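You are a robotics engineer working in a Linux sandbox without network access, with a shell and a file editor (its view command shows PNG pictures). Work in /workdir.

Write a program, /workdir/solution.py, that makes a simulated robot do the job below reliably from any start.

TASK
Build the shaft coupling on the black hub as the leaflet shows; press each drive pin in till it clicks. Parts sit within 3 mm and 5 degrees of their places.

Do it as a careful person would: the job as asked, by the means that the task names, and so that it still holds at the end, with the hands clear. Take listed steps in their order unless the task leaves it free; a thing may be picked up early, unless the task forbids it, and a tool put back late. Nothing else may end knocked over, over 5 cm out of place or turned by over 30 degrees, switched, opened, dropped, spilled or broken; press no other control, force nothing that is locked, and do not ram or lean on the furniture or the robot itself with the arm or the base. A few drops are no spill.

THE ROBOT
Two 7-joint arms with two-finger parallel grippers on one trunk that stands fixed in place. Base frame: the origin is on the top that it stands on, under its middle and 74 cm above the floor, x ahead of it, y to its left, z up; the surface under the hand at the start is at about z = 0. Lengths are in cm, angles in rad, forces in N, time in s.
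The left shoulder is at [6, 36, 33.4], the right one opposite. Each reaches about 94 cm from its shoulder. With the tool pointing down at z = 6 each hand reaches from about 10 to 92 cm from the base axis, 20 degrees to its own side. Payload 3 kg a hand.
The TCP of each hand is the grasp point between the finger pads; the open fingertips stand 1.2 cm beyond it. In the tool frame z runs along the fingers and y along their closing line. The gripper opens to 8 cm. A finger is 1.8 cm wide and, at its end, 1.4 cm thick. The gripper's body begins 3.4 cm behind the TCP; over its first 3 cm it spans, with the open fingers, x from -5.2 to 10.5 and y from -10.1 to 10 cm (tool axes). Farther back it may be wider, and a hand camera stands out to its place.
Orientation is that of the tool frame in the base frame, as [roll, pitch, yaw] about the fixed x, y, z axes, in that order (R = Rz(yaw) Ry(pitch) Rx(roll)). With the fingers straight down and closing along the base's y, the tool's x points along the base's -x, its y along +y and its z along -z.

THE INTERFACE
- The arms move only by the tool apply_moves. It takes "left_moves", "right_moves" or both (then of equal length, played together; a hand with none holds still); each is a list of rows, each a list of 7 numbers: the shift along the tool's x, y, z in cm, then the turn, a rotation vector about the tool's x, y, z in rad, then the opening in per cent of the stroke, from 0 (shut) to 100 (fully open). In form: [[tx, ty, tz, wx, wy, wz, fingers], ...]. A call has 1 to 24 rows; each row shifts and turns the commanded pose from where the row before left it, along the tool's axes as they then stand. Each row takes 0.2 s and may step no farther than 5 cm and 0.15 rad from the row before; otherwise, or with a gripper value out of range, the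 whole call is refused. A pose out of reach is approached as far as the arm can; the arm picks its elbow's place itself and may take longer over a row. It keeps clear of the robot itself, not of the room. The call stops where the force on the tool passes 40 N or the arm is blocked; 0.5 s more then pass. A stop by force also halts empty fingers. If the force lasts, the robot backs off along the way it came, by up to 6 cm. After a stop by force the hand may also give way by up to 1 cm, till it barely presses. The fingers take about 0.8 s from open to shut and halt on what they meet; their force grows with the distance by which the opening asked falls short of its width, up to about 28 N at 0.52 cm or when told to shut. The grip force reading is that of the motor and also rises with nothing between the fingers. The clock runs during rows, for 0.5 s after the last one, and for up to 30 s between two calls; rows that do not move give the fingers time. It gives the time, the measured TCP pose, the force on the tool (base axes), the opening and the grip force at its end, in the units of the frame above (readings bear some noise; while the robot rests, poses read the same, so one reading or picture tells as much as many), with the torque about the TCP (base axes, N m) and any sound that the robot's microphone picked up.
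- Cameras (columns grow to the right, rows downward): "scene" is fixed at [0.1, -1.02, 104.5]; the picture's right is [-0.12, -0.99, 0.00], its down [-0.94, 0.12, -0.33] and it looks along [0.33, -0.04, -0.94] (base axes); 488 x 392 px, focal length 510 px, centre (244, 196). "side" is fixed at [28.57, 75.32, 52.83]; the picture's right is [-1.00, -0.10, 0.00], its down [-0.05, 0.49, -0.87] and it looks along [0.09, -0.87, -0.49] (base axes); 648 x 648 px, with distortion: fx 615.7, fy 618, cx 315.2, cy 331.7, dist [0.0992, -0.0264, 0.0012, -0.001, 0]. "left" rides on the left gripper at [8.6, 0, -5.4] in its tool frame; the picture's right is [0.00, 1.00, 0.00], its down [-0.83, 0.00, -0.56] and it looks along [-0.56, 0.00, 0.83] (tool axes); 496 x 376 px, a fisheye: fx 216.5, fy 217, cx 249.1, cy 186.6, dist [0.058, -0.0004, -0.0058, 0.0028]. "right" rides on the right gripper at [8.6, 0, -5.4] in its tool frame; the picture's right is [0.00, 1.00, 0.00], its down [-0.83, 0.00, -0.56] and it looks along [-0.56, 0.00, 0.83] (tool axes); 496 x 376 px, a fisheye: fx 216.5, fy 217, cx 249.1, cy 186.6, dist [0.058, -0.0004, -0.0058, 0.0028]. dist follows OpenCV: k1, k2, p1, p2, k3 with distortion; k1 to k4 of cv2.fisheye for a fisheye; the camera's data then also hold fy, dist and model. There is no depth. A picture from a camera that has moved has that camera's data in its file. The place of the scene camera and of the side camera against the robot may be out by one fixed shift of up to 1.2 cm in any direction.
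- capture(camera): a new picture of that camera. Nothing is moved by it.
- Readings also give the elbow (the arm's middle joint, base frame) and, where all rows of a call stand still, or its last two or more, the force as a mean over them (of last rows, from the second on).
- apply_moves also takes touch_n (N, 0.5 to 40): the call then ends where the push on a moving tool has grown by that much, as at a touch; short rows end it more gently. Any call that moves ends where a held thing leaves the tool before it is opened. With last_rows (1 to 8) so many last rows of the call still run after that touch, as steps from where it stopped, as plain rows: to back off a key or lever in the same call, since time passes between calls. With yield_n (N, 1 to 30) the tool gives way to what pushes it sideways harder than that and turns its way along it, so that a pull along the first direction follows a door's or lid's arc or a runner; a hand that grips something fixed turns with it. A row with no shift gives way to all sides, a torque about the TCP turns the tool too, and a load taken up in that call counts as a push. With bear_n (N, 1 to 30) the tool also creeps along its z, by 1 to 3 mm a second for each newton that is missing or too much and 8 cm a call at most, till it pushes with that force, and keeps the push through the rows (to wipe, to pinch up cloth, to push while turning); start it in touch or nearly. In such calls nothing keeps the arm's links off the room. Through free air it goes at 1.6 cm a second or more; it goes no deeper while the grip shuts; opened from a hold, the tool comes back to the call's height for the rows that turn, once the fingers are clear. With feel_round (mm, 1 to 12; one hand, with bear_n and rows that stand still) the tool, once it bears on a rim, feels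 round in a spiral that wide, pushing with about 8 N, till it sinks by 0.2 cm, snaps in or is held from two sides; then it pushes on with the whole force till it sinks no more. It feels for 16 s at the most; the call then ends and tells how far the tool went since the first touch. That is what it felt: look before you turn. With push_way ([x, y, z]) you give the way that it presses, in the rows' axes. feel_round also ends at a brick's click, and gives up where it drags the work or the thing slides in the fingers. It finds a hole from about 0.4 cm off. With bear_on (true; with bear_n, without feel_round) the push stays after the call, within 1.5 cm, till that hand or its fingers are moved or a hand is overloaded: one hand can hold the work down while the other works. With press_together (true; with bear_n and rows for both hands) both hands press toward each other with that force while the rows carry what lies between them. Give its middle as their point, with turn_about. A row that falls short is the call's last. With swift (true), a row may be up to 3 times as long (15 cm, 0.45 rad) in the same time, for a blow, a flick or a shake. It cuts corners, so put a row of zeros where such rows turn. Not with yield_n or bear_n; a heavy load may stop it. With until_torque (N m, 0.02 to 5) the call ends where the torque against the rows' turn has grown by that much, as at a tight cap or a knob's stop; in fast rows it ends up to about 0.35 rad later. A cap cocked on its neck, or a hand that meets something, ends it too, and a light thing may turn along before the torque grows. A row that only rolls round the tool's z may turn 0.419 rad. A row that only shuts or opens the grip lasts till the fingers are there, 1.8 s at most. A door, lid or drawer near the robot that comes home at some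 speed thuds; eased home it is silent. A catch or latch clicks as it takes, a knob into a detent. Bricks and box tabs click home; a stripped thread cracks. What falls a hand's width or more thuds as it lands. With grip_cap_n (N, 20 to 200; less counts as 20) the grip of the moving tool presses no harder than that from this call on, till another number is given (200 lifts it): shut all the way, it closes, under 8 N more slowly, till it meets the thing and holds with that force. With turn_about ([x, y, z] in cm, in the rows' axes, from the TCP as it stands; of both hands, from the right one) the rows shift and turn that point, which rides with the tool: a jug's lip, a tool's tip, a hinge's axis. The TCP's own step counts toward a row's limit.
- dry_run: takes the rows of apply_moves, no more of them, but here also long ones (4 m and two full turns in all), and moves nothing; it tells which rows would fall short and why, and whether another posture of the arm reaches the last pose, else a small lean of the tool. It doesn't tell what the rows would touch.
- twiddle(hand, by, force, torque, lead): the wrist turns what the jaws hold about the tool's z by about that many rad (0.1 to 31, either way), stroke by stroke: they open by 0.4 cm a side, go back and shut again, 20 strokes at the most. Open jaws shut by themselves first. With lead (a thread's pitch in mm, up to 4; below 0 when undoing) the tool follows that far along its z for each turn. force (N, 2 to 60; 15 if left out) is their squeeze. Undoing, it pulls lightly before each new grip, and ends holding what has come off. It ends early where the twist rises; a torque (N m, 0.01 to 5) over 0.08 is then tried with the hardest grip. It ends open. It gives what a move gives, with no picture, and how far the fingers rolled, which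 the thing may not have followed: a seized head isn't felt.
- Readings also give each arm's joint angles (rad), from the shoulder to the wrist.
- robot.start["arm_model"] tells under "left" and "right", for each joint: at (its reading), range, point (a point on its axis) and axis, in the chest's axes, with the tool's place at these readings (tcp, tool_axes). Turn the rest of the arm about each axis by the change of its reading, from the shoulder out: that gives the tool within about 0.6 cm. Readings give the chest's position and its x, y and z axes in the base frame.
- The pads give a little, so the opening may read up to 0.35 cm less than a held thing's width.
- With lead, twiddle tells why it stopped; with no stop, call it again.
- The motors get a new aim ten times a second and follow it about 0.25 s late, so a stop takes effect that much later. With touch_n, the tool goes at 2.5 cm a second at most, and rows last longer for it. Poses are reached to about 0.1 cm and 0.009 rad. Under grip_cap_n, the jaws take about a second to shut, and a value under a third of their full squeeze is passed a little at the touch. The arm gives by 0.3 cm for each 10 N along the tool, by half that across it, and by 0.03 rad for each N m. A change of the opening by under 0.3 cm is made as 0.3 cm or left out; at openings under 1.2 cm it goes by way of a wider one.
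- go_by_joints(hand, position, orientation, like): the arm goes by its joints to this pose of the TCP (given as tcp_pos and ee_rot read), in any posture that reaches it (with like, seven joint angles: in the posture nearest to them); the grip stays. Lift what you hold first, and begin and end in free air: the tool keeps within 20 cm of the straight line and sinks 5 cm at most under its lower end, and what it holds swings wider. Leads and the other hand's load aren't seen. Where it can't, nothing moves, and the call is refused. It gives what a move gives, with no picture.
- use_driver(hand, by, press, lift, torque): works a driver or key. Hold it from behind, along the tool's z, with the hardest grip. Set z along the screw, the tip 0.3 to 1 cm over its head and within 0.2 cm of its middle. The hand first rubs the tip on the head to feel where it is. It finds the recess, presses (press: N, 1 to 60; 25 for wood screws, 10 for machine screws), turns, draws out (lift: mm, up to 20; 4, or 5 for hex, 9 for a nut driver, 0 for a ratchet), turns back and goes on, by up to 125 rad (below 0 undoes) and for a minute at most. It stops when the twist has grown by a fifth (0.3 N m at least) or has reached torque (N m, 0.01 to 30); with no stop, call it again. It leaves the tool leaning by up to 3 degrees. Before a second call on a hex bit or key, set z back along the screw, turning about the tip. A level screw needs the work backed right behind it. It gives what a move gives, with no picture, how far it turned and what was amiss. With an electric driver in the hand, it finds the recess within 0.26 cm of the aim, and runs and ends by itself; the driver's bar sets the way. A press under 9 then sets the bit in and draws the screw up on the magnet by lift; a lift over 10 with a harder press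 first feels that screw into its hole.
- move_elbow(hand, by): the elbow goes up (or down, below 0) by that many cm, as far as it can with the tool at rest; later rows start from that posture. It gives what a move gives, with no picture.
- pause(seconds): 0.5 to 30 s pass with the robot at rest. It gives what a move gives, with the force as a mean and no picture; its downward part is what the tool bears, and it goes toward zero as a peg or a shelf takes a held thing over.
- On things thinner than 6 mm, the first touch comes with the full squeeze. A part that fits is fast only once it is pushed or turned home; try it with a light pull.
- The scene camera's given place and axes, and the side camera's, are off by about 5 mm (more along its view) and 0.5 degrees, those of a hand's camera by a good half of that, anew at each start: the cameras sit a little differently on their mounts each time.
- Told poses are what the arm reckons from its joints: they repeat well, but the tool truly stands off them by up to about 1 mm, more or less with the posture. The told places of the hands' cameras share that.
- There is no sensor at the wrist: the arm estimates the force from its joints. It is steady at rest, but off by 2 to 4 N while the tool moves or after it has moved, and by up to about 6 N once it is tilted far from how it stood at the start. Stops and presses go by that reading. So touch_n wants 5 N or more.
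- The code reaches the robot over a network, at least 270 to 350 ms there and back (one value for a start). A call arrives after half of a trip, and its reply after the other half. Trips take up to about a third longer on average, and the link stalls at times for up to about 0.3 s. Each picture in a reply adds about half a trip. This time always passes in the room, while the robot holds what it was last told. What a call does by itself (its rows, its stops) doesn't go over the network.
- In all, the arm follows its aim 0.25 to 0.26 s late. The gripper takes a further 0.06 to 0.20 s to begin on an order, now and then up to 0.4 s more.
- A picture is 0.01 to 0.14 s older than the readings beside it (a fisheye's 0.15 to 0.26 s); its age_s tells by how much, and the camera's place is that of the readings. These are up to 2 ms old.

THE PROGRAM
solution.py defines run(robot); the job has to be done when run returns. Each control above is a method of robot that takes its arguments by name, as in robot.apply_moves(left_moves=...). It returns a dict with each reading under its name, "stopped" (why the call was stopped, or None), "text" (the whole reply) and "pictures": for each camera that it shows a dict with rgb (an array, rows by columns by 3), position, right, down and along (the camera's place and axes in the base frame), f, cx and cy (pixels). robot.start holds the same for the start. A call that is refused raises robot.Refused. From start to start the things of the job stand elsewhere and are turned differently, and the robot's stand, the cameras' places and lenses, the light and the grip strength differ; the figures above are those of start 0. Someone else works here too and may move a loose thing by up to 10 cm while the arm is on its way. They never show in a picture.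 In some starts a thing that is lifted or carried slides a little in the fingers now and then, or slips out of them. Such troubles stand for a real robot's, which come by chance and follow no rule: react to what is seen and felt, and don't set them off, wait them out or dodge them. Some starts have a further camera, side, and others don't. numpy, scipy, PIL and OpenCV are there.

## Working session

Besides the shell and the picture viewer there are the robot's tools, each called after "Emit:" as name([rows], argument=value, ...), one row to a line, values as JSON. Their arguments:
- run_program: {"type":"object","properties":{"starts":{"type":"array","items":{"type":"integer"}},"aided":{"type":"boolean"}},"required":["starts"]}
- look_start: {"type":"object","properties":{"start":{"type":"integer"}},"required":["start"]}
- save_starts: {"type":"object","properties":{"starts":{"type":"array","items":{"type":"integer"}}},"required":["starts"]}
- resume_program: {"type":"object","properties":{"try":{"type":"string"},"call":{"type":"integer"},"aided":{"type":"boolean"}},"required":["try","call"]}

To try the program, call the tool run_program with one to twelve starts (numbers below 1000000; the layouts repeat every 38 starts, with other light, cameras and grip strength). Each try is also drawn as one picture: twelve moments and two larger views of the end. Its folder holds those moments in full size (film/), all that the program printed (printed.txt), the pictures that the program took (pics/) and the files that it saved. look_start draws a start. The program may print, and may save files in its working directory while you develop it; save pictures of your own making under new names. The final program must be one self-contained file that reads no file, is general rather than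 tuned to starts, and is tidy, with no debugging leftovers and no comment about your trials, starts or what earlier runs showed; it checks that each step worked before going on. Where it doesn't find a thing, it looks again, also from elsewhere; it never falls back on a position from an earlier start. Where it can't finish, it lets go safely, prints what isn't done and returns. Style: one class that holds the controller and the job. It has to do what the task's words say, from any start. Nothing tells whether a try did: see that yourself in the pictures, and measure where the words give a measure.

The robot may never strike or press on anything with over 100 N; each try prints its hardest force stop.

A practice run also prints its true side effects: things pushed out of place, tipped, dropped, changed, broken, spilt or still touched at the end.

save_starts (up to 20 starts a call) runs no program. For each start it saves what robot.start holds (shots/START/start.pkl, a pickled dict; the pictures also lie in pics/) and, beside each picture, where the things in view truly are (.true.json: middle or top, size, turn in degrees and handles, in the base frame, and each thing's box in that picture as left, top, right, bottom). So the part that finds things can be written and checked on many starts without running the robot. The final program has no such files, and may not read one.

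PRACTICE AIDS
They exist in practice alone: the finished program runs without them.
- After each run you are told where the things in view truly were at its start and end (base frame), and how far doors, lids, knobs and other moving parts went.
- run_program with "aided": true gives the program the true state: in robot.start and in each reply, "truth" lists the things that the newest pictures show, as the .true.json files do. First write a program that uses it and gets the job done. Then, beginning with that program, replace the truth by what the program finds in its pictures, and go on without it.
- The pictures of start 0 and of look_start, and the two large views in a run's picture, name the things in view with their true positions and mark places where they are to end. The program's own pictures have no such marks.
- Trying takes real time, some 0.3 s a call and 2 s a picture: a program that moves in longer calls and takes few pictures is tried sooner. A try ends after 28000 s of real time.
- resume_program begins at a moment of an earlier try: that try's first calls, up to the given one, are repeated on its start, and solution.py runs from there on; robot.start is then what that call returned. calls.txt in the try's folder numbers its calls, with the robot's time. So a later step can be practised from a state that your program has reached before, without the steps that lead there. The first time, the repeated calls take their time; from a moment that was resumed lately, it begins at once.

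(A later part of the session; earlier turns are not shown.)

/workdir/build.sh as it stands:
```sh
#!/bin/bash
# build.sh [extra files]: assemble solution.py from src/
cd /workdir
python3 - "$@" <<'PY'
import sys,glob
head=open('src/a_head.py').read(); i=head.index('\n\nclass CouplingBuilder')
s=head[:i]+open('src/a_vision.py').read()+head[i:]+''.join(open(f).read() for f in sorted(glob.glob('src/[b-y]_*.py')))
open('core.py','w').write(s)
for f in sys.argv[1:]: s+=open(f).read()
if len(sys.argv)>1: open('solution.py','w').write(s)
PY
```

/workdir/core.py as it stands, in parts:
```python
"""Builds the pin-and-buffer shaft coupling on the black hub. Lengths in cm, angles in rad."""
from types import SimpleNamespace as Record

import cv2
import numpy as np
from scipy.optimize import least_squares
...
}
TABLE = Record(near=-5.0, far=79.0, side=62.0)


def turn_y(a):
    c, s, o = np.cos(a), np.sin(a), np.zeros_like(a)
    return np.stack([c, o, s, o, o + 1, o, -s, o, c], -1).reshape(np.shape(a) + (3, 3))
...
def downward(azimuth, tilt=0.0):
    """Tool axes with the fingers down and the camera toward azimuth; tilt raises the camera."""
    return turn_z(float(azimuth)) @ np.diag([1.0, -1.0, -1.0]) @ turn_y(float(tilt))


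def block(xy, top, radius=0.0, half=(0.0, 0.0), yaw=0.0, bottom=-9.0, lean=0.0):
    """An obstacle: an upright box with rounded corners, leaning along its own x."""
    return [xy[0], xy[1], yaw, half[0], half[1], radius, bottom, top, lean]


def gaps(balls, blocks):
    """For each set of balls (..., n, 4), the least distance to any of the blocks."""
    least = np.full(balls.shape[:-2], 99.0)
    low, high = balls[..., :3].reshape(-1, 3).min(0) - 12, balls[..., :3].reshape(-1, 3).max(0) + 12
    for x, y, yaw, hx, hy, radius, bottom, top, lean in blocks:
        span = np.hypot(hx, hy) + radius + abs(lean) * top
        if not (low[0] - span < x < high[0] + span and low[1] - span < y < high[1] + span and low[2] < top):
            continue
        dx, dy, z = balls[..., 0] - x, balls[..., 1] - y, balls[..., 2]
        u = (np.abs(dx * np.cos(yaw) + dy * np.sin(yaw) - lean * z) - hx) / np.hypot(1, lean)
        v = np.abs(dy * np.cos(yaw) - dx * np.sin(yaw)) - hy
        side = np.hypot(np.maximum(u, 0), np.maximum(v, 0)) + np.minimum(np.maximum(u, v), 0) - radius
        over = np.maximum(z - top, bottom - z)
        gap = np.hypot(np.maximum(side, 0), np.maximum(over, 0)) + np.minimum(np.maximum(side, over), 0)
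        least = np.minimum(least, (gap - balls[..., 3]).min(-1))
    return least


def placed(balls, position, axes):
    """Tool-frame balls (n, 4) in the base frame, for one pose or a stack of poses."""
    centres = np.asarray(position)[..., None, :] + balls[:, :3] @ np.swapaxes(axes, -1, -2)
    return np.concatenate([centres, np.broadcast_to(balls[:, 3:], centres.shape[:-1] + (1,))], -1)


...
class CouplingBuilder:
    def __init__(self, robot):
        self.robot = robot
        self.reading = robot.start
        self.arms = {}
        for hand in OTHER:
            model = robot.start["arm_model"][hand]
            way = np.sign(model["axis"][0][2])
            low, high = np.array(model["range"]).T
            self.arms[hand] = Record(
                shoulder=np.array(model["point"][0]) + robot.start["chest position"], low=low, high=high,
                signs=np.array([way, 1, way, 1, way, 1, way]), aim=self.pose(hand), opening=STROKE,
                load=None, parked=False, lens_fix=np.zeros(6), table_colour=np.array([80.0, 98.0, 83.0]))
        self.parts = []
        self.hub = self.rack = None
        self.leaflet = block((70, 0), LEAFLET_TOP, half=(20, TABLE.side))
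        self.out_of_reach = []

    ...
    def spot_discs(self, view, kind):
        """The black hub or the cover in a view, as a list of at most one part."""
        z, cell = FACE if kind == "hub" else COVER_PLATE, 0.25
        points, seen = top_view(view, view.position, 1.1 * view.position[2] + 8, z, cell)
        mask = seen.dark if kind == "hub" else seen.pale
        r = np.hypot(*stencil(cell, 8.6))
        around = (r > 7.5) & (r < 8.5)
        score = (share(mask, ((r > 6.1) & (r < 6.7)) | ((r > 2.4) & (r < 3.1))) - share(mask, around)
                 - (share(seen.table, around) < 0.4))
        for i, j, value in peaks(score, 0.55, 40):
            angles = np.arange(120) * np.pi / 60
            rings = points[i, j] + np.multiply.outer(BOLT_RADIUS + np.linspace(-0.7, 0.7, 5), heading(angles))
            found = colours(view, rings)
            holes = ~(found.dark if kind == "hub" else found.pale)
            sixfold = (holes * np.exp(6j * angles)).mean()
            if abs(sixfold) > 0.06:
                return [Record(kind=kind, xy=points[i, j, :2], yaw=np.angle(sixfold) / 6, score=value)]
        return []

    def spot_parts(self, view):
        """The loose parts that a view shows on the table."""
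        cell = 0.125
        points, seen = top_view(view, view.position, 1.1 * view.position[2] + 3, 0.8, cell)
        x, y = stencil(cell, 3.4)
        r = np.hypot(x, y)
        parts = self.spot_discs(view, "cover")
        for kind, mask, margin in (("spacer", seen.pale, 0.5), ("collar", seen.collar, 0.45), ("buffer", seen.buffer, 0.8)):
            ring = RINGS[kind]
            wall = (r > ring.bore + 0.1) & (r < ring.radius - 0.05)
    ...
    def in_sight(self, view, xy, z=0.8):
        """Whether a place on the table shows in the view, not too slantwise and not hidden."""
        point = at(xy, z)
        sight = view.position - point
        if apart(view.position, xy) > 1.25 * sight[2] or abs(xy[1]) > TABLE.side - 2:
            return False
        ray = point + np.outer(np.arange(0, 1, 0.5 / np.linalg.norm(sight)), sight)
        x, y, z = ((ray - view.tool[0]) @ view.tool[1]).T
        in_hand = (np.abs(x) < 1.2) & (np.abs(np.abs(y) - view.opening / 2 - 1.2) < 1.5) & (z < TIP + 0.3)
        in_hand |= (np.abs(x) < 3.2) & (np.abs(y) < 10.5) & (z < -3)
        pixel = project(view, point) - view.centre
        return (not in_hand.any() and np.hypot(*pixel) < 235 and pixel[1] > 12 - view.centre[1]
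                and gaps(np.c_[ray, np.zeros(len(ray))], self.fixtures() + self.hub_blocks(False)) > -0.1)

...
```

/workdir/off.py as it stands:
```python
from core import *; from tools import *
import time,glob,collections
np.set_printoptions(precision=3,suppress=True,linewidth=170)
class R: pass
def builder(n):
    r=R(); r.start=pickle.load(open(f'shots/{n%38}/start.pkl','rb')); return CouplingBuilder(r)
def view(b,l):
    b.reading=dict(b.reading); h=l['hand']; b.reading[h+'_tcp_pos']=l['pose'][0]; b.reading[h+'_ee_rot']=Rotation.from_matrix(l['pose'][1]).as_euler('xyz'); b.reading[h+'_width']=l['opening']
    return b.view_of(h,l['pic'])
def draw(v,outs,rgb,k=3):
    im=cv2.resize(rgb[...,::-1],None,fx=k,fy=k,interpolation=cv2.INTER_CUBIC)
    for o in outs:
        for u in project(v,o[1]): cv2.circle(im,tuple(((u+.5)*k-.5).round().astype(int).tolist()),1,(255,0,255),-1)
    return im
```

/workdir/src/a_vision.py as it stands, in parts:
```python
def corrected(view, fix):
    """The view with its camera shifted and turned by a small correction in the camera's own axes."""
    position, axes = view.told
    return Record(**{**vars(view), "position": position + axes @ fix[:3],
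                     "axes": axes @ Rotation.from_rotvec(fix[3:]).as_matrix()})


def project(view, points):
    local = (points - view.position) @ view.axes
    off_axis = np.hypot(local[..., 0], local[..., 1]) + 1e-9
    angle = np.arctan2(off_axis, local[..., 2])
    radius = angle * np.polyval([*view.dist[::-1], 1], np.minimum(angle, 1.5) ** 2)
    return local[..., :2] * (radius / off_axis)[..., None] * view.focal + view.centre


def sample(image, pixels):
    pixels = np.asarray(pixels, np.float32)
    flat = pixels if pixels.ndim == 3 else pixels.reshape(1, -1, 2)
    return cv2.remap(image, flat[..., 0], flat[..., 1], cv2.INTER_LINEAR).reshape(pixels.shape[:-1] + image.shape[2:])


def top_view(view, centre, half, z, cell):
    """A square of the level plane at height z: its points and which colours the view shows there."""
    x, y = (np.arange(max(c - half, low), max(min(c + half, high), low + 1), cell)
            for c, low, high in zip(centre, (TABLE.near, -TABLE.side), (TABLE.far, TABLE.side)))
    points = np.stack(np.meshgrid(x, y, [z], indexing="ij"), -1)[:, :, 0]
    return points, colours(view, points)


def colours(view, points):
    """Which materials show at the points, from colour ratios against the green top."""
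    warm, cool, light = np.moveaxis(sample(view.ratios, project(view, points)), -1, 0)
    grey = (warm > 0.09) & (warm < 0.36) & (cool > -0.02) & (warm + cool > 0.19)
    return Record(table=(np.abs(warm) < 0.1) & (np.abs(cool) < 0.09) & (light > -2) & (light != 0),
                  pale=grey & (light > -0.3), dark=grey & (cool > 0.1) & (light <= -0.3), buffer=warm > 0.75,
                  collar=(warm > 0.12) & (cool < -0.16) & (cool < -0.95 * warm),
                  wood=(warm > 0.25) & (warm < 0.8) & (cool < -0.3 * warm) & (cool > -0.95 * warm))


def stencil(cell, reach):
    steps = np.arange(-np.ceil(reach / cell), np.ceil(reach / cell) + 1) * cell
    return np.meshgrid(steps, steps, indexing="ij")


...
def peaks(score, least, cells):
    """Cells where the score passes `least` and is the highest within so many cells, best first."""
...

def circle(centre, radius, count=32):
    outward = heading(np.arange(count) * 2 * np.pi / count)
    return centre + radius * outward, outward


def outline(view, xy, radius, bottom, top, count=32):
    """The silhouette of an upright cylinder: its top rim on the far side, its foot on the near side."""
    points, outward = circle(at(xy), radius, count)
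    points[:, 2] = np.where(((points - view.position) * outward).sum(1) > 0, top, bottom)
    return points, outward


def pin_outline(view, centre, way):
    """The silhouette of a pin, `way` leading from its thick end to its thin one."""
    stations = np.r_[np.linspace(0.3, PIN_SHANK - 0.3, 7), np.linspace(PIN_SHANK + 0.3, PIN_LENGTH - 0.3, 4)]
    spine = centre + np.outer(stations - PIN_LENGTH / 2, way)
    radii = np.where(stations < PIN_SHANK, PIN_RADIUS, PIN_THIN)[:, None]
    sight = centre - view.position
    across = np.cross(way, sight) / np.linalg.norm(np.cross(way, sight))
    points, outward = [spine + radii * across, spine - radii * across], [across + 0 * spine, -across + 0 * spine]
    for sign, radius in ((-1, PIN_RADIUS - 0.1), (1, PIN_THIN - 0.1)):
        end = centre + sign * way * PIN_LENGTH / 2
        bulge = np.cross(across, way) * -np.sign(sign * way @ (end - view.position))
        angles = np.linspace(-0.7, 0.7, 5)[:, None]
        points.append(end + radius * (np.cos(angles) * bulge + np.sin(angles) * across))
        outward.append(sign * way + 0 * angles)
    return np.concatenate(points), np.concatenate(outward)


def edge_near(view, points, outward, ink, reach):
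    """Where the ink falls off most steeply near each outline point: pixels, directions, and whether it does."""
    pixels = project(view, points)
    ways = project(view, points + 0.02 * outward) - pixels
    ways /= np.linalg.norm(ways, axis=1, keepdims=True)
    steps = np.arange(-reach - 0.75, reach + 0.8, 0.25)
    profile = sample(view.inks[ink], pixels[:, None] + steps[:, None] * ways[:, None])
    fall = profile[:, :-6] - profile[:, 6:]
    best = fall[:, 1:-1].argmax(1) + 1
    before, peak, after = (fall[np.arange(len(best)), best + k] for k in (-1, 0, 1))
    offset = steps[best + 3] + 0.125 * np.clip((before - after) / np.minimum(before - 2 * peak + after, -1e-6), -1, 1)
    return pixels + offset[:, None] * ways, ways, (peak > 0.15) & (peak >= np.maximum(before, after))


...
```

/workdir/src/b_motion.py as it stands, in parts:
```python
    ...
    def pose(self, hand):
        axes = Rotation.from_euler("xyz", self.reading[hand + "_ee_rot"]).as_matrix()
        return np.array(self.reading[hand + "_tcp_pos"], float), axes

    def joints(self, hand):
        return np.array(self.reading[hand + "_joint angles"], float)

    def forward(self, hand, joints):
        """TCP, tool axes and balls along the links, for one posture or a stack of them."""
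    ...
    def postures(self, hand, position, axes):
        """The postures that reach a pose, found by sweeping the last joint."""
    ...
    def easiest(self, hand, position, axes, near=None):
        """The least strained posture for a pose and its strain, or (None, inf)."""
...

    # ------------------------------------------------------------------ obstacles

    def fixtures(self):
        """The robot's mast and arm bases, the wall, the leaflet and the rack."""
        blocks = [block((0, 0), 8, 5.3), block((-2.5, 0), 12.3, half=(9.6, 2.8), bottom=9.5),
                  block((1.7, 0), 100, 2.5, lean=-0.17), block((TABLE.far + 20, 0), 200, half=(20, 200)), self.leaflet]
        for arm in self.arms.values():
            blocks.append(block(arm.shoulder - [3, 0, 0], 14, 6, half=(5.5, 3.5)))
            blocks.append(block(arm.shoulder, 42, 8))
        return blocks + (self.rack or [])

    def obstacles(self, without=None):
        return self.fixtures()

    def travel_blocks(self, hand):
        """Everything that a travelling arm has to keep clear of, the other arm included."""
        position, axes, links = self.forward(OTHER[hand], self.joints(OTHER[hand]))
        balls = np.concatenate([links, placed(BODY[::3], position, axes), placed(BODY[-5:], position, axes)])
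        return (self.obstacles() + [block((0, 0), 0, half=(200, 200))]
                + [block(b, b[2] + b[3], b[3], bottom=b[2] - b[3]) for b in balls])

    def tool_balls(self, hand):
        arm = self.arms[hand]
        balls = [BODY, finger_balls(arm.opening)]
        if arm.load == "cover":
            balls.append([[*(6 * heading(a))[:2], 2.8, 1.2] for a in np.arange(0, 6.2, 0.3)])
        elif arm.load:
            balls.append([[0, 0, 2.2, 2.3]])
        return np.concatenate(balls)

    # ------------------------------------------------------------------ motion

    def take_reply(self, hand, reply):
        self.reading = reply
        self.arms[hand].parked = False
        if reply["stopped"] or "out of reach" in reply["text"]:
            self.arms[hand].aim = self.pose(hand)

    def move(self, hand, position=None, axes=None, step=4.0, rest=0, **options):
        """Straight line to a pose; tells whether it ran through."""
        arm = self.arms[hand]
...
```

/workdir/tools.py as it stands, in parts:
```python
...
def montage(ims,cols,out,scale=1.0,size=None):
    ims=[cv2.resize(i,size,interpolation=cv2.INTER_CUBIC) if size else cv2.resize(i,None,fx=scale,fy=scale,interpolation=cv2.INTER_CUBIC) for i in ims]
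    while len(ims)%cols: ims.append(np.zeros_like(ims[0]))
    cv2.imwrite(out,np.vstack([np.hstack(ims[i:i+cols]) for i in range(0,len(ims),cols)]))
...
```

```bash
cd /workdir; ./build.sh; time python3 t.py 2>&1 | tail -40; cat tools.py; ls shots/0 shots/0/pics; cat shots/0/pics/000_scene.true.json | head -c 2500
```

```text
10 left 4 [ 0.016 -0.054] 0.1 [-0.173 -0.075 -0.136] [0.487 0.279 0.138] 0.77 0.6
   per view [array([0.014, 0.003, 0.001, 0.031]), array([-0.024,  0.014, -0.001,  0.027]), array([ 0.008,  0.007,  0.001, -0.008]), array([ 0.052, -0.062, -0.   , -0.317])]
10 right 4 [ 0.161 -0.023] -0.2 [0.298 0.359 0.004] [-0.401 -0.163  0.1  ] 0.78 0.6
   per view [array([-0.004,  0.005, -0.   ,  0.011]), array([ 0.002, -0.008,  0.   ,  0.004]), array([ 0.002, -0.006, -0.   ,  0.023]), array([ 0.036,  0.035, -0.001, -0.267])]
2 left 4 [-0.043 -0.06 ] 0.5 [-0.115  0.037  0.138] [ 0.031  0.368 -0.149] 0.77 0.7
   per view [array([ 0.005,  0.002, -0.   ,  0.001]), array([-0.014,  0.008, -0.   ,  0.034]), array([-0.007,  0.006,  0.   ,  0.016]), array([ 0.042, -0.053, -0.   , -0.286])]
2 right 4 [-0.043 -0.016] 0.5 [-0.129  0.185 -0.742] [ 0.168 -0.065  0.465] 0.65 1.0
   per view [array([-0.01 , -0.004,  0.001,  0.025]), array([-0.01 ,  0.016, -0.001, -0.008]), array([ 0.017, -0.013,  0.   , -0.   ]), array([ 0.067,  0.077, -0.004, -0.344])]
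3 left 4 [0.074 0.053] -0.4 [-0.146 -0.348  0.217] [0.079 0.072 0.287] 0.81 0.7
   per view [array([ 0.003, -0.   ,  0.001,  0.02 ]), array([-0.002,  0.012, -0.   ,  0.008]), array([ 0.001, -0.005, -0.001,  0.001]), array([ 0.018, -0.038,  0.001, -0.24 ])]
3 right 4 [0.104 0.17 ] -0.5 [ 0.152 -0.038 -0.83 ] [0.01  0.088 0.215] 0.79 0.7
   per view [array([ 0.005,  0.002,  0.   , -0.023]), array([ 0.   , -0.008, -0.   ,  0.024]), array([ 0.004, -0.005,  0.   ,  0.018]), array([ 0.009,  0.033,  0.001, -0.219])]
9 left 4 [-0.092  0.019] 0.5 [ 0.067  0.142 -0.229] [ 0.342 -0.485 -0.215] 0.55 0.9
   per view [array([-0.046,  0.043,  0.002, -0.076]), array([-0.072, -0.06 , -0.002, -0.143]), array([-0.024,  0.032, -0.004, -0.158]), array([ 0.114, -0.113,  0.003, -0.472])]
9 right 3 [-0.081  0.034] 0.2 [-0.079 -0.309 -0.152] [-0.027 -0.527  0.125] 0.83 0.8
   per view [array([ 0.02 , -0.009,  0.   , -0.057]), array([ 0.   ,  0.024,  0.   , -0.028]), array([-0.011,  0.007, -0.   , -0.064])]
cover 27 [0.103 0.226 0.311 0.347] [0.529 0.659 0.87  0.873] [25.448 43.863 51.447 52.682] [0.036 0.248 0.556 0.597]
spacer 33 [0.061 0.188 0.471 0.526] [0.584 0.731 0.866 0.884] [24.918 41.151 60.133 62.598]
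collar 172 [0.09  0.282 0.691 0.966] [0.535 0.924 0.974 0.985] [24.443 42.658 59.914 65.271]
buffer 185 [0.067 0.22  0.534 0.815] [0.523 0.656 0.861 0.979] [24.233 41.617 56.669 62.714]
pin 31 [0.073 0.315 0.719 0.77 ] [0.687 0.877 0.942 0.969] [15.804 42.201 59.775 62.223] [0.396 1.141 2.445 3.514]
0.4270591735839844
import cv2, numpy as np, pickle
def montage(ims,cols,out,scale=1.0,size=None):
    ims=[cv2.resize(i,size,interpolation=cv2.INTER_CUBIC) if size else cv2.resize(i,None,fx=scale,fy=scale,interpolation=cv2.INTER_CUBIC) for i in ims]
    while len(ims)%cols: ims.append(np.zeros_like(ims[0]))
    cv2.imwrite(out,np.vstack([np.hstack(ims[i:i+cols]) for i in range(0,len(ims),cols)]))
def bgr(p): return np.ascontiguousarray(p['rgb'][...,::-1])
shots/0:
pics
start.pkl

shots/0/pics:
000_left.json
000_left.png
000_left.true.json
000_right.json
000_right.png
000_right.true.json
000_scene.json
000_scene.png
000_scene.true.json
000_side.json
000_side.png
000_side.true.json
{"time_s": 0.0, "things": [{"name": "driving hub", "centre": [27.9, -8.6, 2.7], "size": [13.6, 13.6, 5.4], "yaw": 179.0, "tilt": 0, "foot_top_z": [0.0, 5.4], "box": [229, 198, 296, 264]}, {"name": "brass collar", "centre": [58.8, 23.9, 0.4], "size": [2.4, 2.4, 0.8], "yaw": -175.0, "tilt": 0, "foot_top_z": [0.0, 0.8], "box": [96, 114, 108, 125]}, {"name": "rubber buffer", "centre": [33.0, -21.9, 1.0], "size": [2.6, 2.6, 2.0], "yaw": 19.0, "tilt": 0, "foot_top_z": [0.0, 2.0], "box": [314, 195, 327, 209]}, {"name": "brass collar", "centre": [18.8, 7.5, 0.4], "size": [2.4, 2.4, 0.8], "yaw": -16.0, "tilt": 0, "foot_top_z": [0.0, 0.8], "box": [184, 280, 196, 292]}, {"name": "rubber buffer", "centre": [49.8, -15.9, 1.0], "size": [2.6, 2.6, 2.0], "yaw": -127.0, "tilt": 0, "foot_top_z": [0.0, 2.0], "box": [275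, 128, 288, 142]}, {"name": "brass collar", "centre": [44.7, -28.4, 0.4], "size": [2.4, 2.4, 0.8], "yaw": 44.0, "tilt": 0, "foot_top_z": [0.0, 0.8], "box": [335, 145, 346, 156]}, {"name": "rubber buffer", "centre": [28.2, -20.0, 1.0], "size": [2.6, 2.6, 2.0], "yaw": -169.0, "tilt": 0, "foot_top_z": [0.0, 2.0], "box": [309, 218, 323, 232]}, {"name": "brass collar", "centre": [44.2, 10.5, 0.4], "size": [2.4, 2.4, 0.8], "yaw": -134.0, "tilt": 0, "foot_top_z": [0.0, 0.8], "box": [160, 167, 172, 178]}, {"name": "rubber buffer", "centre": [13.5, -20.5, 1.0], "size": [2.6, 2.6, 2.0], "yaw": -105.0, "tilt": 0, "foot_top_z": [0.0, 2.0], "box": [324, 288, 338, 302]}, {"name": "brass collar", "centre": [42.5, 28.2, 0.4], "size": [2.4, 2.4, 0.8], "yaw": 177.0, "tilt": 0, "foot_top_z": [0.0, 0.8], "box": [79, 183, 91, 194]}, {"name": "rubber buffer", "centre": [23.1, -28.8, 1.0], "size": [2.6, 2.6, 2.0], "yaw": 177.0, "tilt": 0, "foot_top_z": [0.0, 2.0], "box": [355, 237, 369, 251]}, {"name": "brass collar", "centre": [17.1, 16.1, 0.4], "size": [2.4, 2.4, 0.8], "yaw": 65.0, "tilt": 0, "foot_top_z": [0.0, 0.8], "box": [141, 293, 154, 306]}, {"name": "rubber buffer", "centre": [37.7, -18.9, 1.0], "size": [2.6, 2.6, 2.0], "yaw": 92.0, "tilt": 0, "foot_top_z": [0.0, 2.0], "box": [297, 177, 310, 191]}, {"name": "nylon spacer", "centre": [51.7, -5.0, 0.5], "size": [4.6, 4.6, 0.9], "yaw": 2.0, "tilt": 0, "foot_top_z": [0.0, 0.9], "box": [222, 124, 242, 144]}, {"name": "driven hub", "centre": [38.9, -42.5, 2.3], "size": [13.6, 13.6, 4.6], "yaw": -101.0, "tilt": 0, "foot_top_z": [0.0, 4.6], "box": [377, 137, 442, 197]}, {"name": "drive pin", "centre": [41.8, -2.5, 0.7], "size": [1.
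real	0m56.830s
user	0m56.420s
sys	0m0.298s
```

View /workdir/start0/pics/000_scene.png

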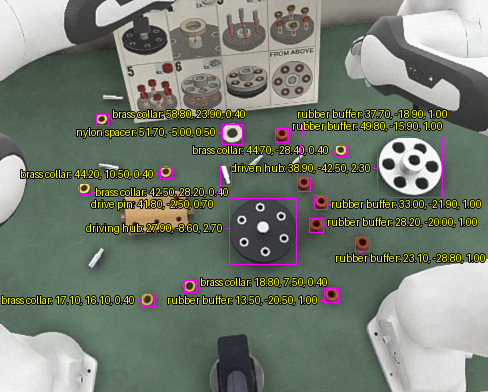

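View /workdir/start0/pics/000_side.png

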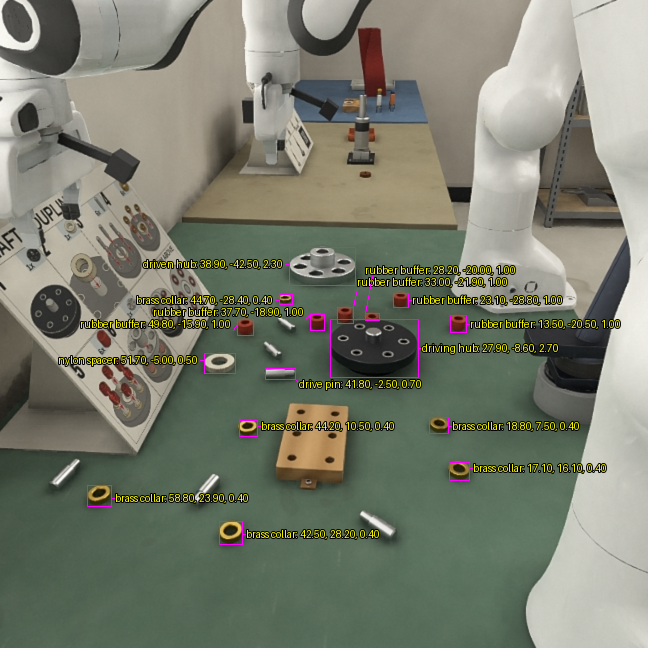

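View /workdir/v/a.png

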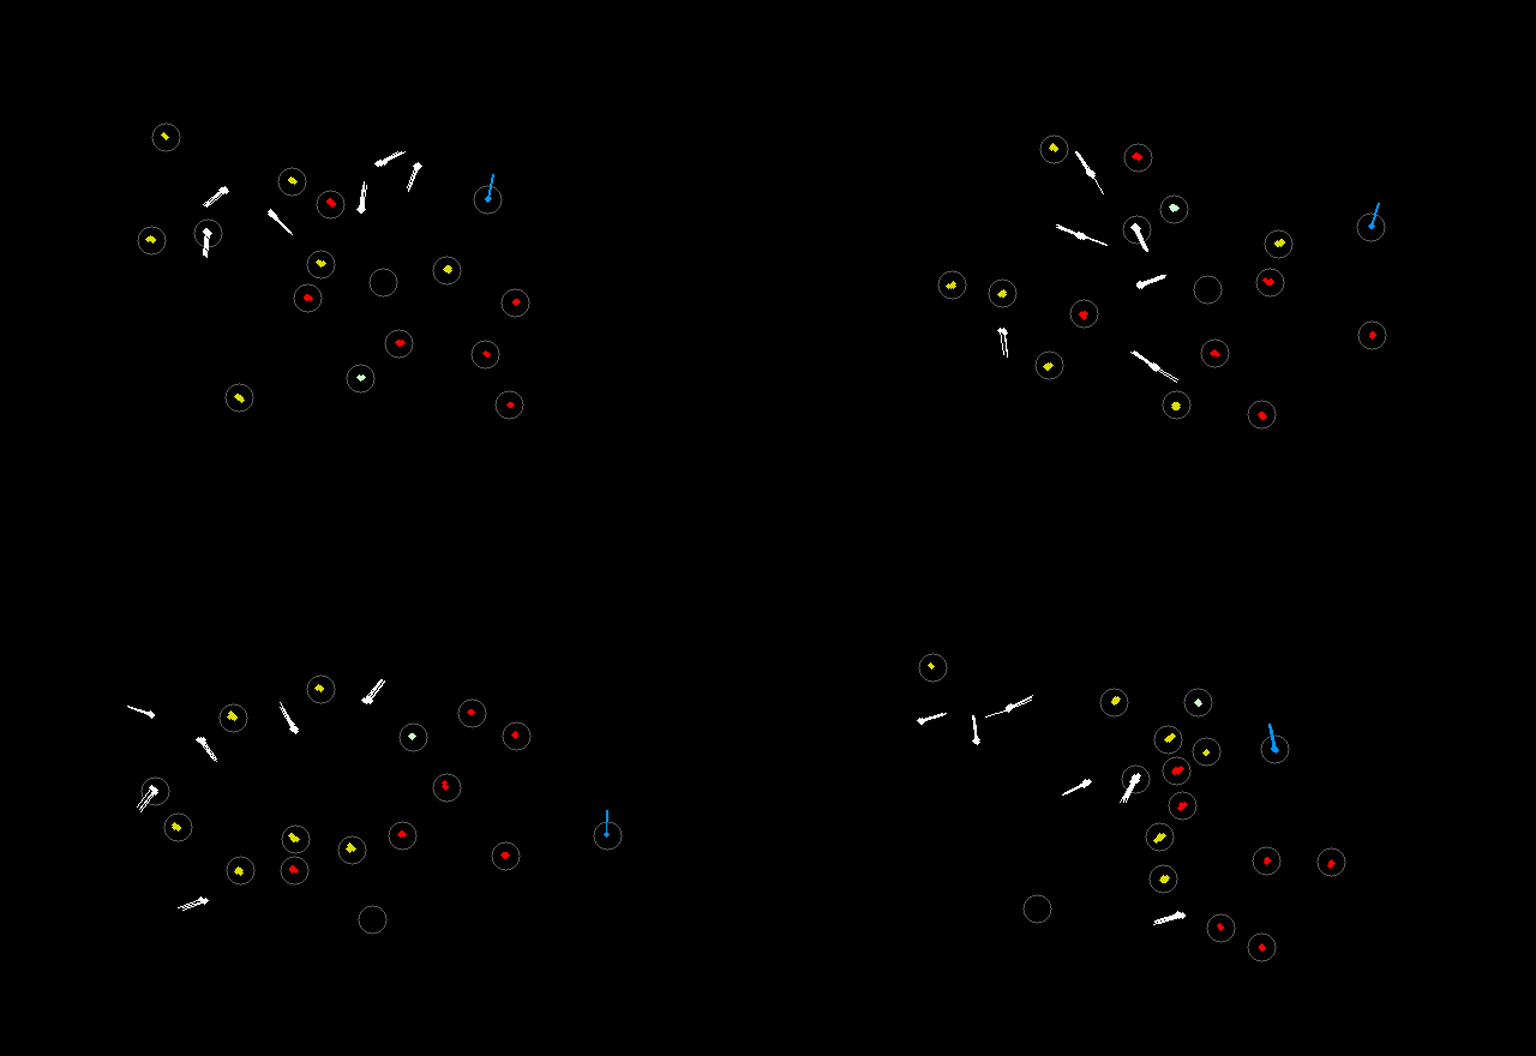

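```bash
cd /workdir; ls runs/010_start2 runs/010_start2/pics | head -40; cat runs/010_start2/pics/$(ls runs/010_start2/pics | grep json | tail -1) | head -c 900; echo; ls runs/00[4569]*/pics | head -80; df -h . | tail -1
```

```text
runs/010_start2:
calls.txt
film
film.png
log.pkl
out.txt
pics
printed.txt
solution.py

runs/010_start2/pics:
000_left.json
000_left.png
000_right.json
000_right.png
000_scene.json
000_scene.png
000_side.json
000_side.png
006_right.json
006_right.png
009_right.json
009_right.png
014_right.json
014_right.png
016_right.json
016_right.png
053_right.json
053_right.png
057_left.json
057_left.png
059_left.json
059_left.png
065_left.json
065_left.png
067_left.json
067_left.png
070_left.json
070_left.png
072_left.json
{"position": [41.8, 2.39, 15.02], "right": [-0.4988, -0.8667, -0.0022], "down": [-0.8659, 0.4982, 0.0467], "along": [-0.0394, 0.0253, -0.9989], "f": 216.5, "cx": 249.1, "cy": 186.6, "fy": 217.0, "dist": [0.058, -0.0004, -0.0058, 0.0028], "model": "fisheye", "age_s": 0.192}
runs/004_start0/pics:
000_left.json
000_left.png
000_right.json
000_right.png
000_scene.json
000_scene.png
000_side.json
000_side.png
004_side.json
004_side.png
031_side.json
031_side.png
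048_side.json
048_side.png
059_side.json
059_side.png

runs/005_start0/pics:
000_left.json
000_left.png
000_right.json
000_right.png
000_scene.json
000_scene.png
000_side.json
000_side.png
005_left.json
005_left.png
019_left.json
019_left.png
022_left.json
022_left.png
024_left.json
024_left.png
030_left.json
030_left.png
032_left.json
032_left.png
033_side.json
033_side.png
064_left.json
064_left.png
065_side.json
065_side.png
069_left.json
069_left.png
070_side.json
070_side.png

runs/006_start0/pics:
077_left.json
077_left.png
082_left.json
082_left.png
087_left.json
087_left.png
093_left.json
093_left.png
100_left.json
100_left.png
106_left.json
106_left.png
112_left.json
112_left.png
127_left.json
127_left.png
133_left.json
133_left.png
138_left.json
138_left.png
142_left.json
142_left.png
147_left.json
147_left.png
151_left.json
151_left.png
156_left.json
156_left.png
162_left.json
/dev/vda        252G  1.9G   80G   3% /
```

```bash
cd /workdir; ls runs/006_start0/pics runs/008_start0/pics runs/009_start0/pics | grep png | tr '\n' ' '; python3 -c "
from tools import *
f=['005_start0/pics/019_left','005_start0/pics/030_left','005_start0/pics/064_left','006_start0/pics/087_left','006_start0/pics/112_left','006_start0/pics/147_left']
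montage([cv2.imread('runs/'+k+'.png') for k in f],3,'v/a.png',1.0)"
```

```text
077_left.png 082_left.png 087_left.png 093_left.png 100_left.png 106_left.png 112_left.png 127_left.png 133_left.png 138_left.png 142_left.png 147_left.png 151_left.png 156_left.png 162_left.png 174_left.png 180_left.png 184_left.png 189_left.png 194_left.png 200_left.png 205_left.png 211_left.png 223_left.png 000_left.png 000_right.png 000_scene.png 000_side.png 007_left.png 000_left.png 000_right.png 000_scene.png 000_side.png 008_left.png 014_right.png 015_left.png 019_right.png 022_right.png 024_left.png 025_side.png 027_right.png 031_right.png 032_left.png 036_right.png 038_right.png 050_right.png 053_right.png 
```

View /workdir/v/a.png

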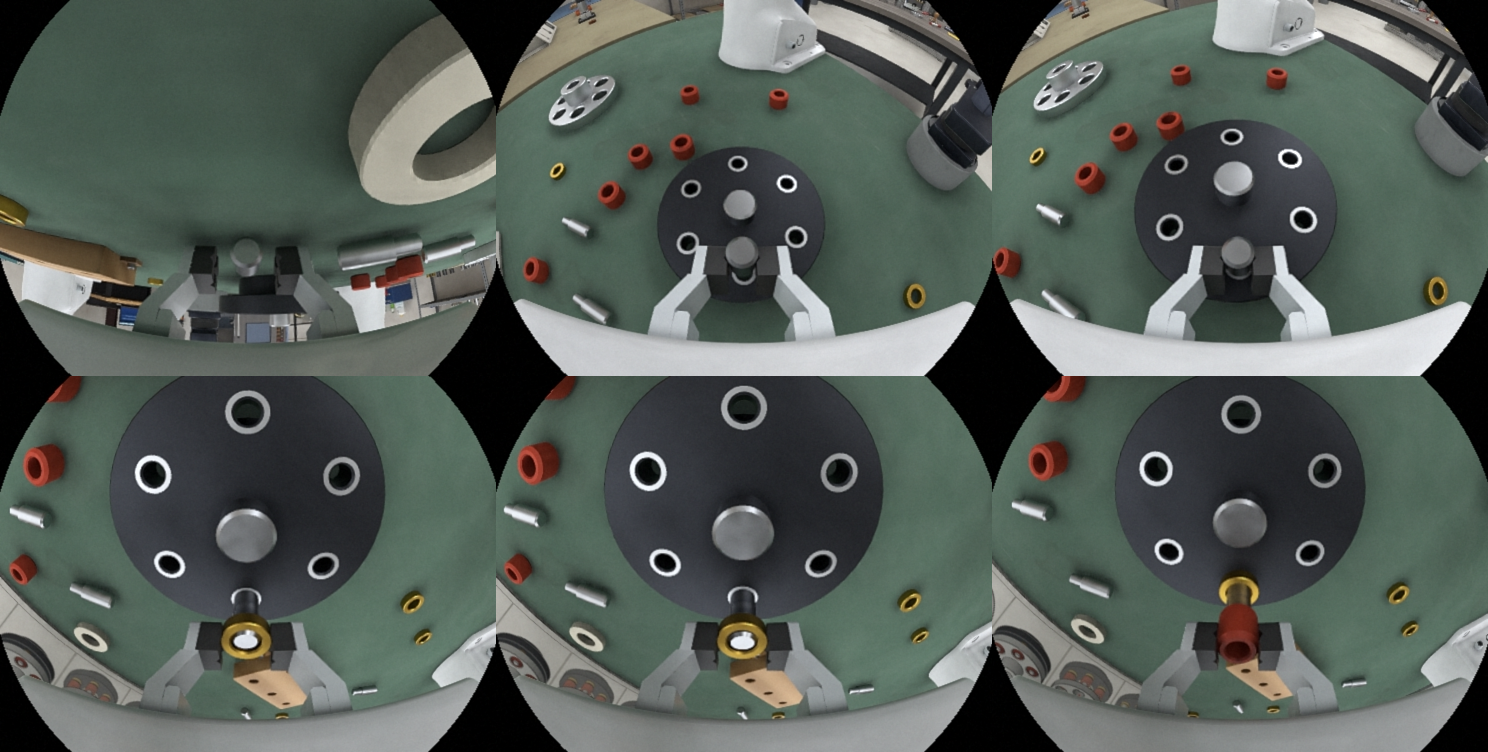

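```bash
cd /workdir; python3 -c "
from tools import *
f=['008_left','024_left','027_right','031_right','036_right','038_right','050_right','053_right']
montage([cv2.imread('runs/009_start0/pics/'+k+'.png')[150:330,160:340] for k in f],4,'v/a.png',2.0)"
```

```text
(no output)
```

View /workdir/v/a.png

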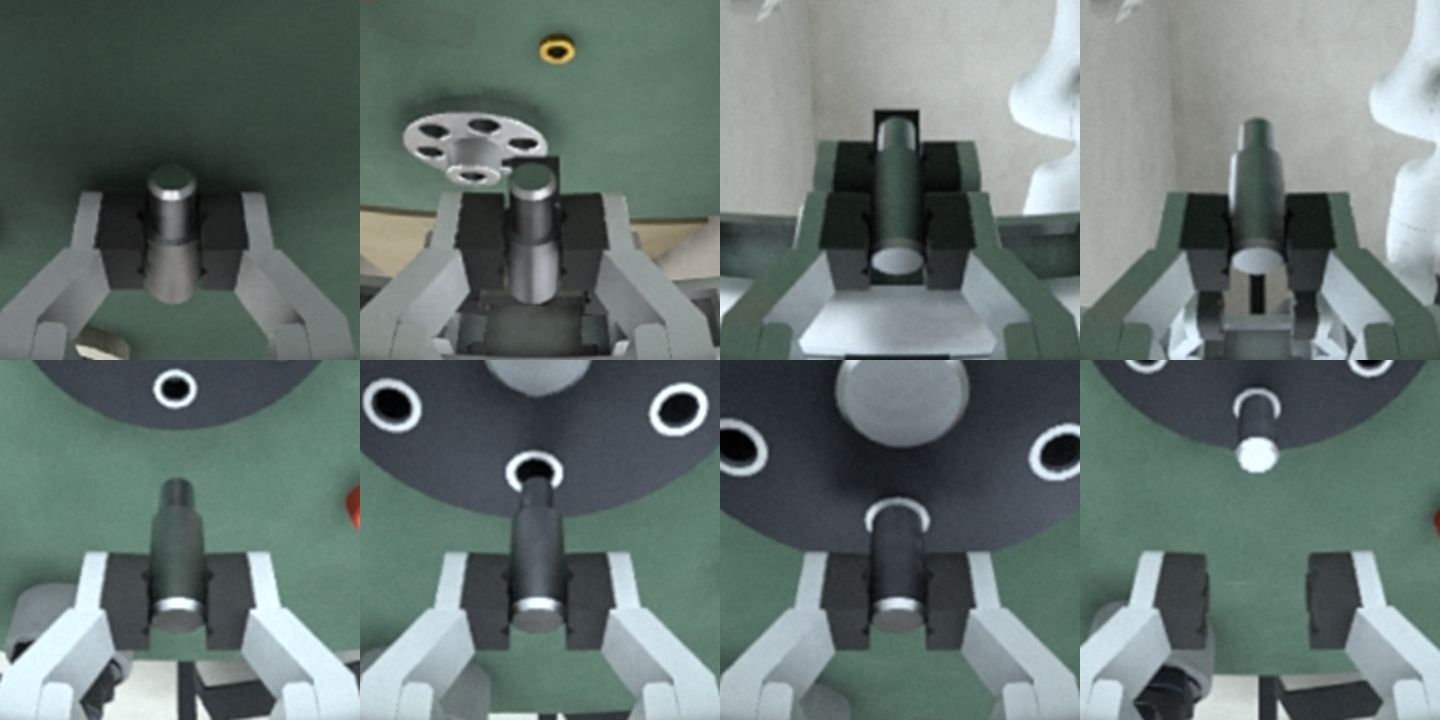

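```bash
cd /workdir; cat > src/a_head.py <<'EOF'
"""Builds the pin-and-buffer shaft coupling on the black hub. Lengths in cm, angles in rad.

The hand cameras find the parts. Rings are picked from above and threaded under force guard. A pin lies
flat, so one hand picks it up and gives it to the other, which takes its thick end and presses it home.
"""
from itertools import product
from types import SimpleNamespace as Record

import cv2
import numpy as np
from scipy.optimize import least_squares
from scipy.spatial.transform import Rotation

OTHER = {"left": "right", "right": "left"}
UP = np.array([0.0, 0.0, 1.0])
SIXTH = np.pi / 3
AZIMUTHS = np.arange(24) * np.pi / 12

# The arm: upper arm, forearm and wrist-to-TCP offsets, each in its own link's axes.
UPPER_ARM, FOREARM, HAND = np.array([[8.25, 0, 31.6], [-8.25, 0, 38.4], [-8.8, 0, 20.7]])
LENS = np.array([8.6, 0, -5.4])
STROKE, TIP = 8.0, 1.2

# The parts. The "cover" is the silver driven hub. `seat` is the height of a part's underside once it is
# fitted, `grip` that of the TCP over the underside, and `width` what the jaws close on.
FACE, BOLT_RADIUS, PIN_TOP = 3.8, 4.66, 6.85
PIN_SHANK, PIN_THIN, SPIGOT_TOP, BOSS_TOP, COVER_HOLE = 3.0, 0.5, 5.4, 4.6, 1.39
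PARTS = {
    "hub": Record(radius=6.8, height=FACE, grip=5.3, width=2.4),
    "spacer": Record(radius=2.3, bore=1.22, height=0.9, seat=FACE, grip=1.4, width=4.6),
    "pin": Record(radius=0.7, height=4.5, seat=PIN_TOP - 4.5, grip=4.3, width=1.4),
    "collar": Record(radius=1.2, bore=0.74, height=0.8, seat=FACE, grip=1.4, width=2.4),
    "buffer": Record(radius=1.3, bore=0.73, height=2.0, seat=FACE + 0.8, grip=2.0, width=2.6),
    "cover": Record(radius=6.8, height=1.75, seat=FACE + 0.9, grip=3.6, width=4.5),
}
PIN = PARTS["pin"]
HOLES, CENTRE = range(6), 6
STEPS = [("spacer", CENTRE), *product(("pin", "collar", "buffer"), HOLES), ("cover", CENTRE)]
RACK_TOP, LEAFLET_TOP, LEAFLET_LEAN = 2.0, 27.0, 0.5
TABLE = Record(near=-5.0, far=79.0, side=62.0)


def turn_y(a):
    c, s, o = np.cos(a), np.sin(a), np.zeros_like(a)
    return np.stack([c, o, s, o, o + 1, o, -s, o, c], -1).reshape(np.shape(a) + (3, 3))


def turn_z(a):
    c, s, o = np.cos(a), np.sin(a), np.zeros_like(a)
    return np.stack([c, -s, o, s, c, o, o, o, o + 1], -1).reshape(np.shape(a) + (3, 3))


def wrap(a, period=2 * np.pi):
    return (a + period / 2) % period - period / 2


def heading(a):
    return np.stack([np.cos(a), np.sin(a), np.zeros_like(a)], -1)


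def at(xy, z=0.0):
    return np.array([xy[0], xy[1], z], float)


def apart(a, b):
    return float(np.hypot(a[0] - b[0], a[1] - b[1]))


def changed(record, **changes):
    return Record(**{**vars(record), **changes})


def downward(azimuth, tilt=0.0):
    """Tool axes with the fingers down and the camera toward azimuth; tilt raises the camera."""
    return turn_z(azimuth) @ np.diag([1.0, -1.0, -1.0]) @ turn_y(tilt)


def azimuth_of(axes):
    return float(np.arctan2(axes[0, 1], -axes[1, 1]))


def circle(centre, radius, count=32):
    outward = heading(np.arange(count) * 2 * np.pi / count)
    return centre + radius * outward, outward


def block(xy, top, radius=0.0, half=(0.0, 0.0), yaw=0.0, bottom=-9.0, lean=0.0):
    """An obstacle: an upright box with rounded corners, leaning along its own x."""
    return [xy[0], xy[1], yaw, half[0], half[1], radius, bottom, top, lean]


def gaps(balls, blocks):
    """For each set of balls (..., n, 4), the least distance to any of the blocks."""
    least = np.full(balls.shape[:-2], 99.0)
    low, high = balls[..., :3].reshape(-1, 3).min(0) - 12, balls[..., :3].reshape(-1, 3).max(0) + 12
    for x, y, yaw, hx, hy, radius, bottom, top, lean in blocks:
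        span = np.hypot(hx, hy) + radius + abs(lean) * top
        if not (low[0] - span < x < high[0] + span and low[1] - span < y < high[1] + span and low[2] < top):
            continue
        dx, dy, z = balls[..., 0] - x, balls[..., 1] - y, balls[..., 2]
        u = (np.abs(dx * np.cos(yaw) + dy * np.sin(yaw) - lean * z) - hx) / np.hypot(1, lean)
        v = np.abs(dy * np.cos(yaw) - dx * np.sin(yaw)) - hy
        side = np.hypot(np.maximum(u, 0), np.maximum(v, 0)) + np.minimum(np.maximum(u, v), 0) - radius
        over = np.maximum(z - top, bottom - z)
        gap = np.hypot(np.maximum(side, 0), np.maximum(over, 0)) + np.minimum(np.maximum(side, over), 0)
        least = np.minimum(least, (gap - balls[..., 3]).min(-1))
    return least


def placed(balls, position, axes):
    """Tool-frame balls (n, 4) in the base frame, for one pose or a stack of poses."""
    centres = np.asarray(position)[..., None, :] + balls[:, :3] @ np.swapaxes(axes, -1, -2)
    return np.concatenate([centres, np.broadcast_to(balls[:, 3:], centres.shape[:-1] + (1,))], -1)


def finger_balls(opening, sides=(-1, 1)):
    return np.array([[x, side * (opening / 2 + share * min(2.65, 1.4 + 0.35 * (TIP - z))), z, 0.0]
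                     for z in (TIP, 0.5, -0.3, -1.2, -2.3, -3.4) for x in (-0.9, 0, 0.9)
                     for share in (0, 0.33, 0.67, 1) for side in sides])


def load_balls(load):
    """Points on the outside of a held part, in the tool frame."""
    part = PARTS[load.kind]
    points = np.concatenate([circle(z * UP, part.radius, 8 + 4 * int(part.radius))[0] for z in (0, part.height)])
    return placed(np.c_[points, np.zeros(len(points))], load.base, load.axes)


BODY = np.array([[x, y, z, 1.0] for x, z in ((-1.3, -4.4), (1.3, -4.4), (-2.2, -7), (2.2, -7), (-2.2, -9), (2.2, -9))
                 for y in np.linspace(-9.3, 9.3, 13)]
                + [[-4.7, y, z, 0.6] for y in (-1.5, 0, 1.5) for z in (-4.9, -6.3, -7.7, -9)]
                + [[8.6, 0, -6.3, 2.6], [6, 0, -9, 2], [0, 0, -13, 5.5], [0, 0, -18, 5.5], [0, 0, -24, 5.5]])


class CouplingBuilder:
    """Drives the robot and does the job. A step that fails raises RuntimeError."""

    def __init__(self, robot):
        self.robot = robot
        self.reading = robot.start
        self.clicked = False
        self.arms = {}
        for hand in OTHER:
            model = robot.start["arm_model"][hand]
            way = np.sign(model["axis"][0][2])
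            low, high = np.array(model["range"]).T
            self.arms[hand] = Record(
                shoulder=np.array(model["point"][0]) + robot.start["chest position"], low=low, high=high,
                signs=np.array([way, 1, way, 1, way, 1, way]), aim=self.pose(hand), opening=STROKE, load=None,
                parked=False, bad_poses=[], lens_fix=np.zeros(6), table_colour=np.array([80.0, 98.0, 83.0]))
        self.parts = []
        self.hub = None
        self.stacks = [[] for _ in range(CENTRE + 1)]
        self.rack = []
        self.leaflet = block((70, 0), LEAFLET_TOP, half=(20, TABLE.side))
EOF
python3 - <<'EOF'
s=open('/workdir/src/b_motion.py').read()
i=s.index("    # ------------------------------------------------------------------ obstacles")
s=s[:i]+'''    # ------------------------------------------------------------------ obstacles

    def fixtures(self):
        """The robot's mast and arm bases, the wall, the leaflet and the rack."""
        blocks = [block((0, 0), 8, 5.3), block((-2.5, 0), 12.3, half=(9.6, 2.8), bottom=9.5),
                  block((1.7, 0), 100, 2.5, lean=-0.17), block((TABLE.far + 20, 0), 200, half=(20, 200)), self.leaflet]
        for arm in self.arms.values():
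            blocks.append(block(arm.shoulder - [3, 0, 0], 14, 6, half=(5.5, 3.5)))
            blocks.append(block(arm.shoulder, 42, 8))
        return blocks + self.rack

    def site(self, index, hub=None):
        """Where one of the six holes, or the centre, of the hub lies."""
        hub = hub or self.hub
        return hub.xy + (index != CENTRE) * BOLT_RADIUS * heading(hub.yaw + index * SIXTH)[:2]

    def stack_blocks(self, stacks, hub=None):
        return [block(self.site(index, hub), PARTS[kind].seat + PARTS[kind].height, PARTS[kind].radius)
                for index, stack in enumerate(stacks) for kind in stack]

    def part_blocks(self, part):
        shape = PARTS[part.kind]
        if part.kind == "pin":
            return [block(part.xy, 2 * PIN.radius, 0.2, (PIN.height / 2 - 0.2, PIN.radius - 0.2), part.yaw)]
        blocks = [block(part.xy, shape.height, shape.radius)]
        if part.kind in ("hub", "cover"):
            blocks.append(block(part.xy, SPIGOT_TOP if part.kind == "hub" else BOSS_TOP, shape.width / 2))
        return blocks

    def hub_blocks(self):
        return self.part_blocks(self.hub) + self.stack_blocks(self.stacks) if self.hub else []

    def obstacles(self, without=None):
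        blocks = self.fixtures() + ([] if without is self.hub else self.hub_blocks())
        return blocks + [b for part in self.parts if part is not without for b in self.part_blocks(part)]

    def other_shoulder(self, hand):
        return block(self.arms[OTHER[hand]].shoulder, 42, 13.5, bottom=20)

    def other_arm(self, hand):
        position, axes, links = self.forward(OTHER[hand], self.joints(OTHER[hand]))
        balls = np.concatenate([links, placed(BODY[::3], position, axes), placed(BODY[-5:], position, axes)])
        return [self.other_shoulder(hand)] + [block(b, b[2] + b[3], b[3], bottom=b[2] - b[3]) for b in balls]

    def tool_balls(self, hand):
        arm = self.arms[hand]
        return np.concatenate([BODY, finger_balls(arm.opening)] + ([load_balls(arm.load)] if arm.load else []))

    def costs(self, hand, positions, axes, fingers, blocks, rises=(0, 3, 6)):
        """How awkward it is to come straight down into each of the poses; inf where it cannot be done."""
        blocks = blocks + [self.other_shoulder(hand)]
        finger_gap = np.min([gaps(placed(fingers, positions + rise * UP, axes), blocks) for rise in rises[:2]], 0)
        body_gap = np.min([gaps(placed(BODY, positions + rise * UP, axes), blocks) for rise in rises], 0)
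        possible = (finger_gap > 0.12) & (body_gap > 0.5) & (placed(BODY, positions, axes)[..., 2].min(-1) > 2.9)
        for position, turned in self.arms[hand].bad_poses:
            possible &= (np.linalg.norm(positions - position, axis=1) > 7) | (np.abs(axes - turned).max((1, 2)) > 0.2)
        costs = np.where(possible, 3 * np.maximum(0, 1 - finger_gap) + np.maximum(0, 2 - body_gap), np.inf)
        for rise in {rises[0], rises[-1]}:
            chosen = np.flatnonzero(np.isfinite(costs))
            found = [self.easiest(hand, positions[k] + rise * UP, axes[k]) for k in chosen]
            if found:
                links = self.forward(hand, [np.zeros(7) if q is None else q for q, _ in found])[2][:, 2:]
                strains = np.array([strain for _, strain in found])
                clear = gaps(links, self.fixtures() + blocks[-1:]) > 0.3
                costs[chosen] += np.where(clear & (strains < 6), strains / len({rises[0], rises[-1]}), np.inf)
        return costs

    # ------------------------------------------------------------------ motion

    def take_reply(self, hand, reply):
        """Keeps the readings; tells whether the hand got where it was sent."""
        arm = self.arms[hand]
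        self.reading = reply
        self.clicked |= any(sound in reply["text"] for sound in ("snap", "click"))
        arm.parked = False
        if "out of reach" in reply["text"]:
            arm.bad_poses.append(arm.aim)
            arm.aim = self.pose(hand)
            raise RuntimeError(f"the {hand} arm falls short of its goal")
        if reply["stopped"]:
            arm.aim = self.pose(hand)
        if arm.load and reply[hand + "_width"] < arm.load.width - 1.0 or "left the tool" in str(reply["stopped"]):
            kind, arm.load = arm.load and arm.load.kind, None
            raise RuntimeError(f"the {kind} slipped out of the {hand} hand")
        return not reply["stopped"]

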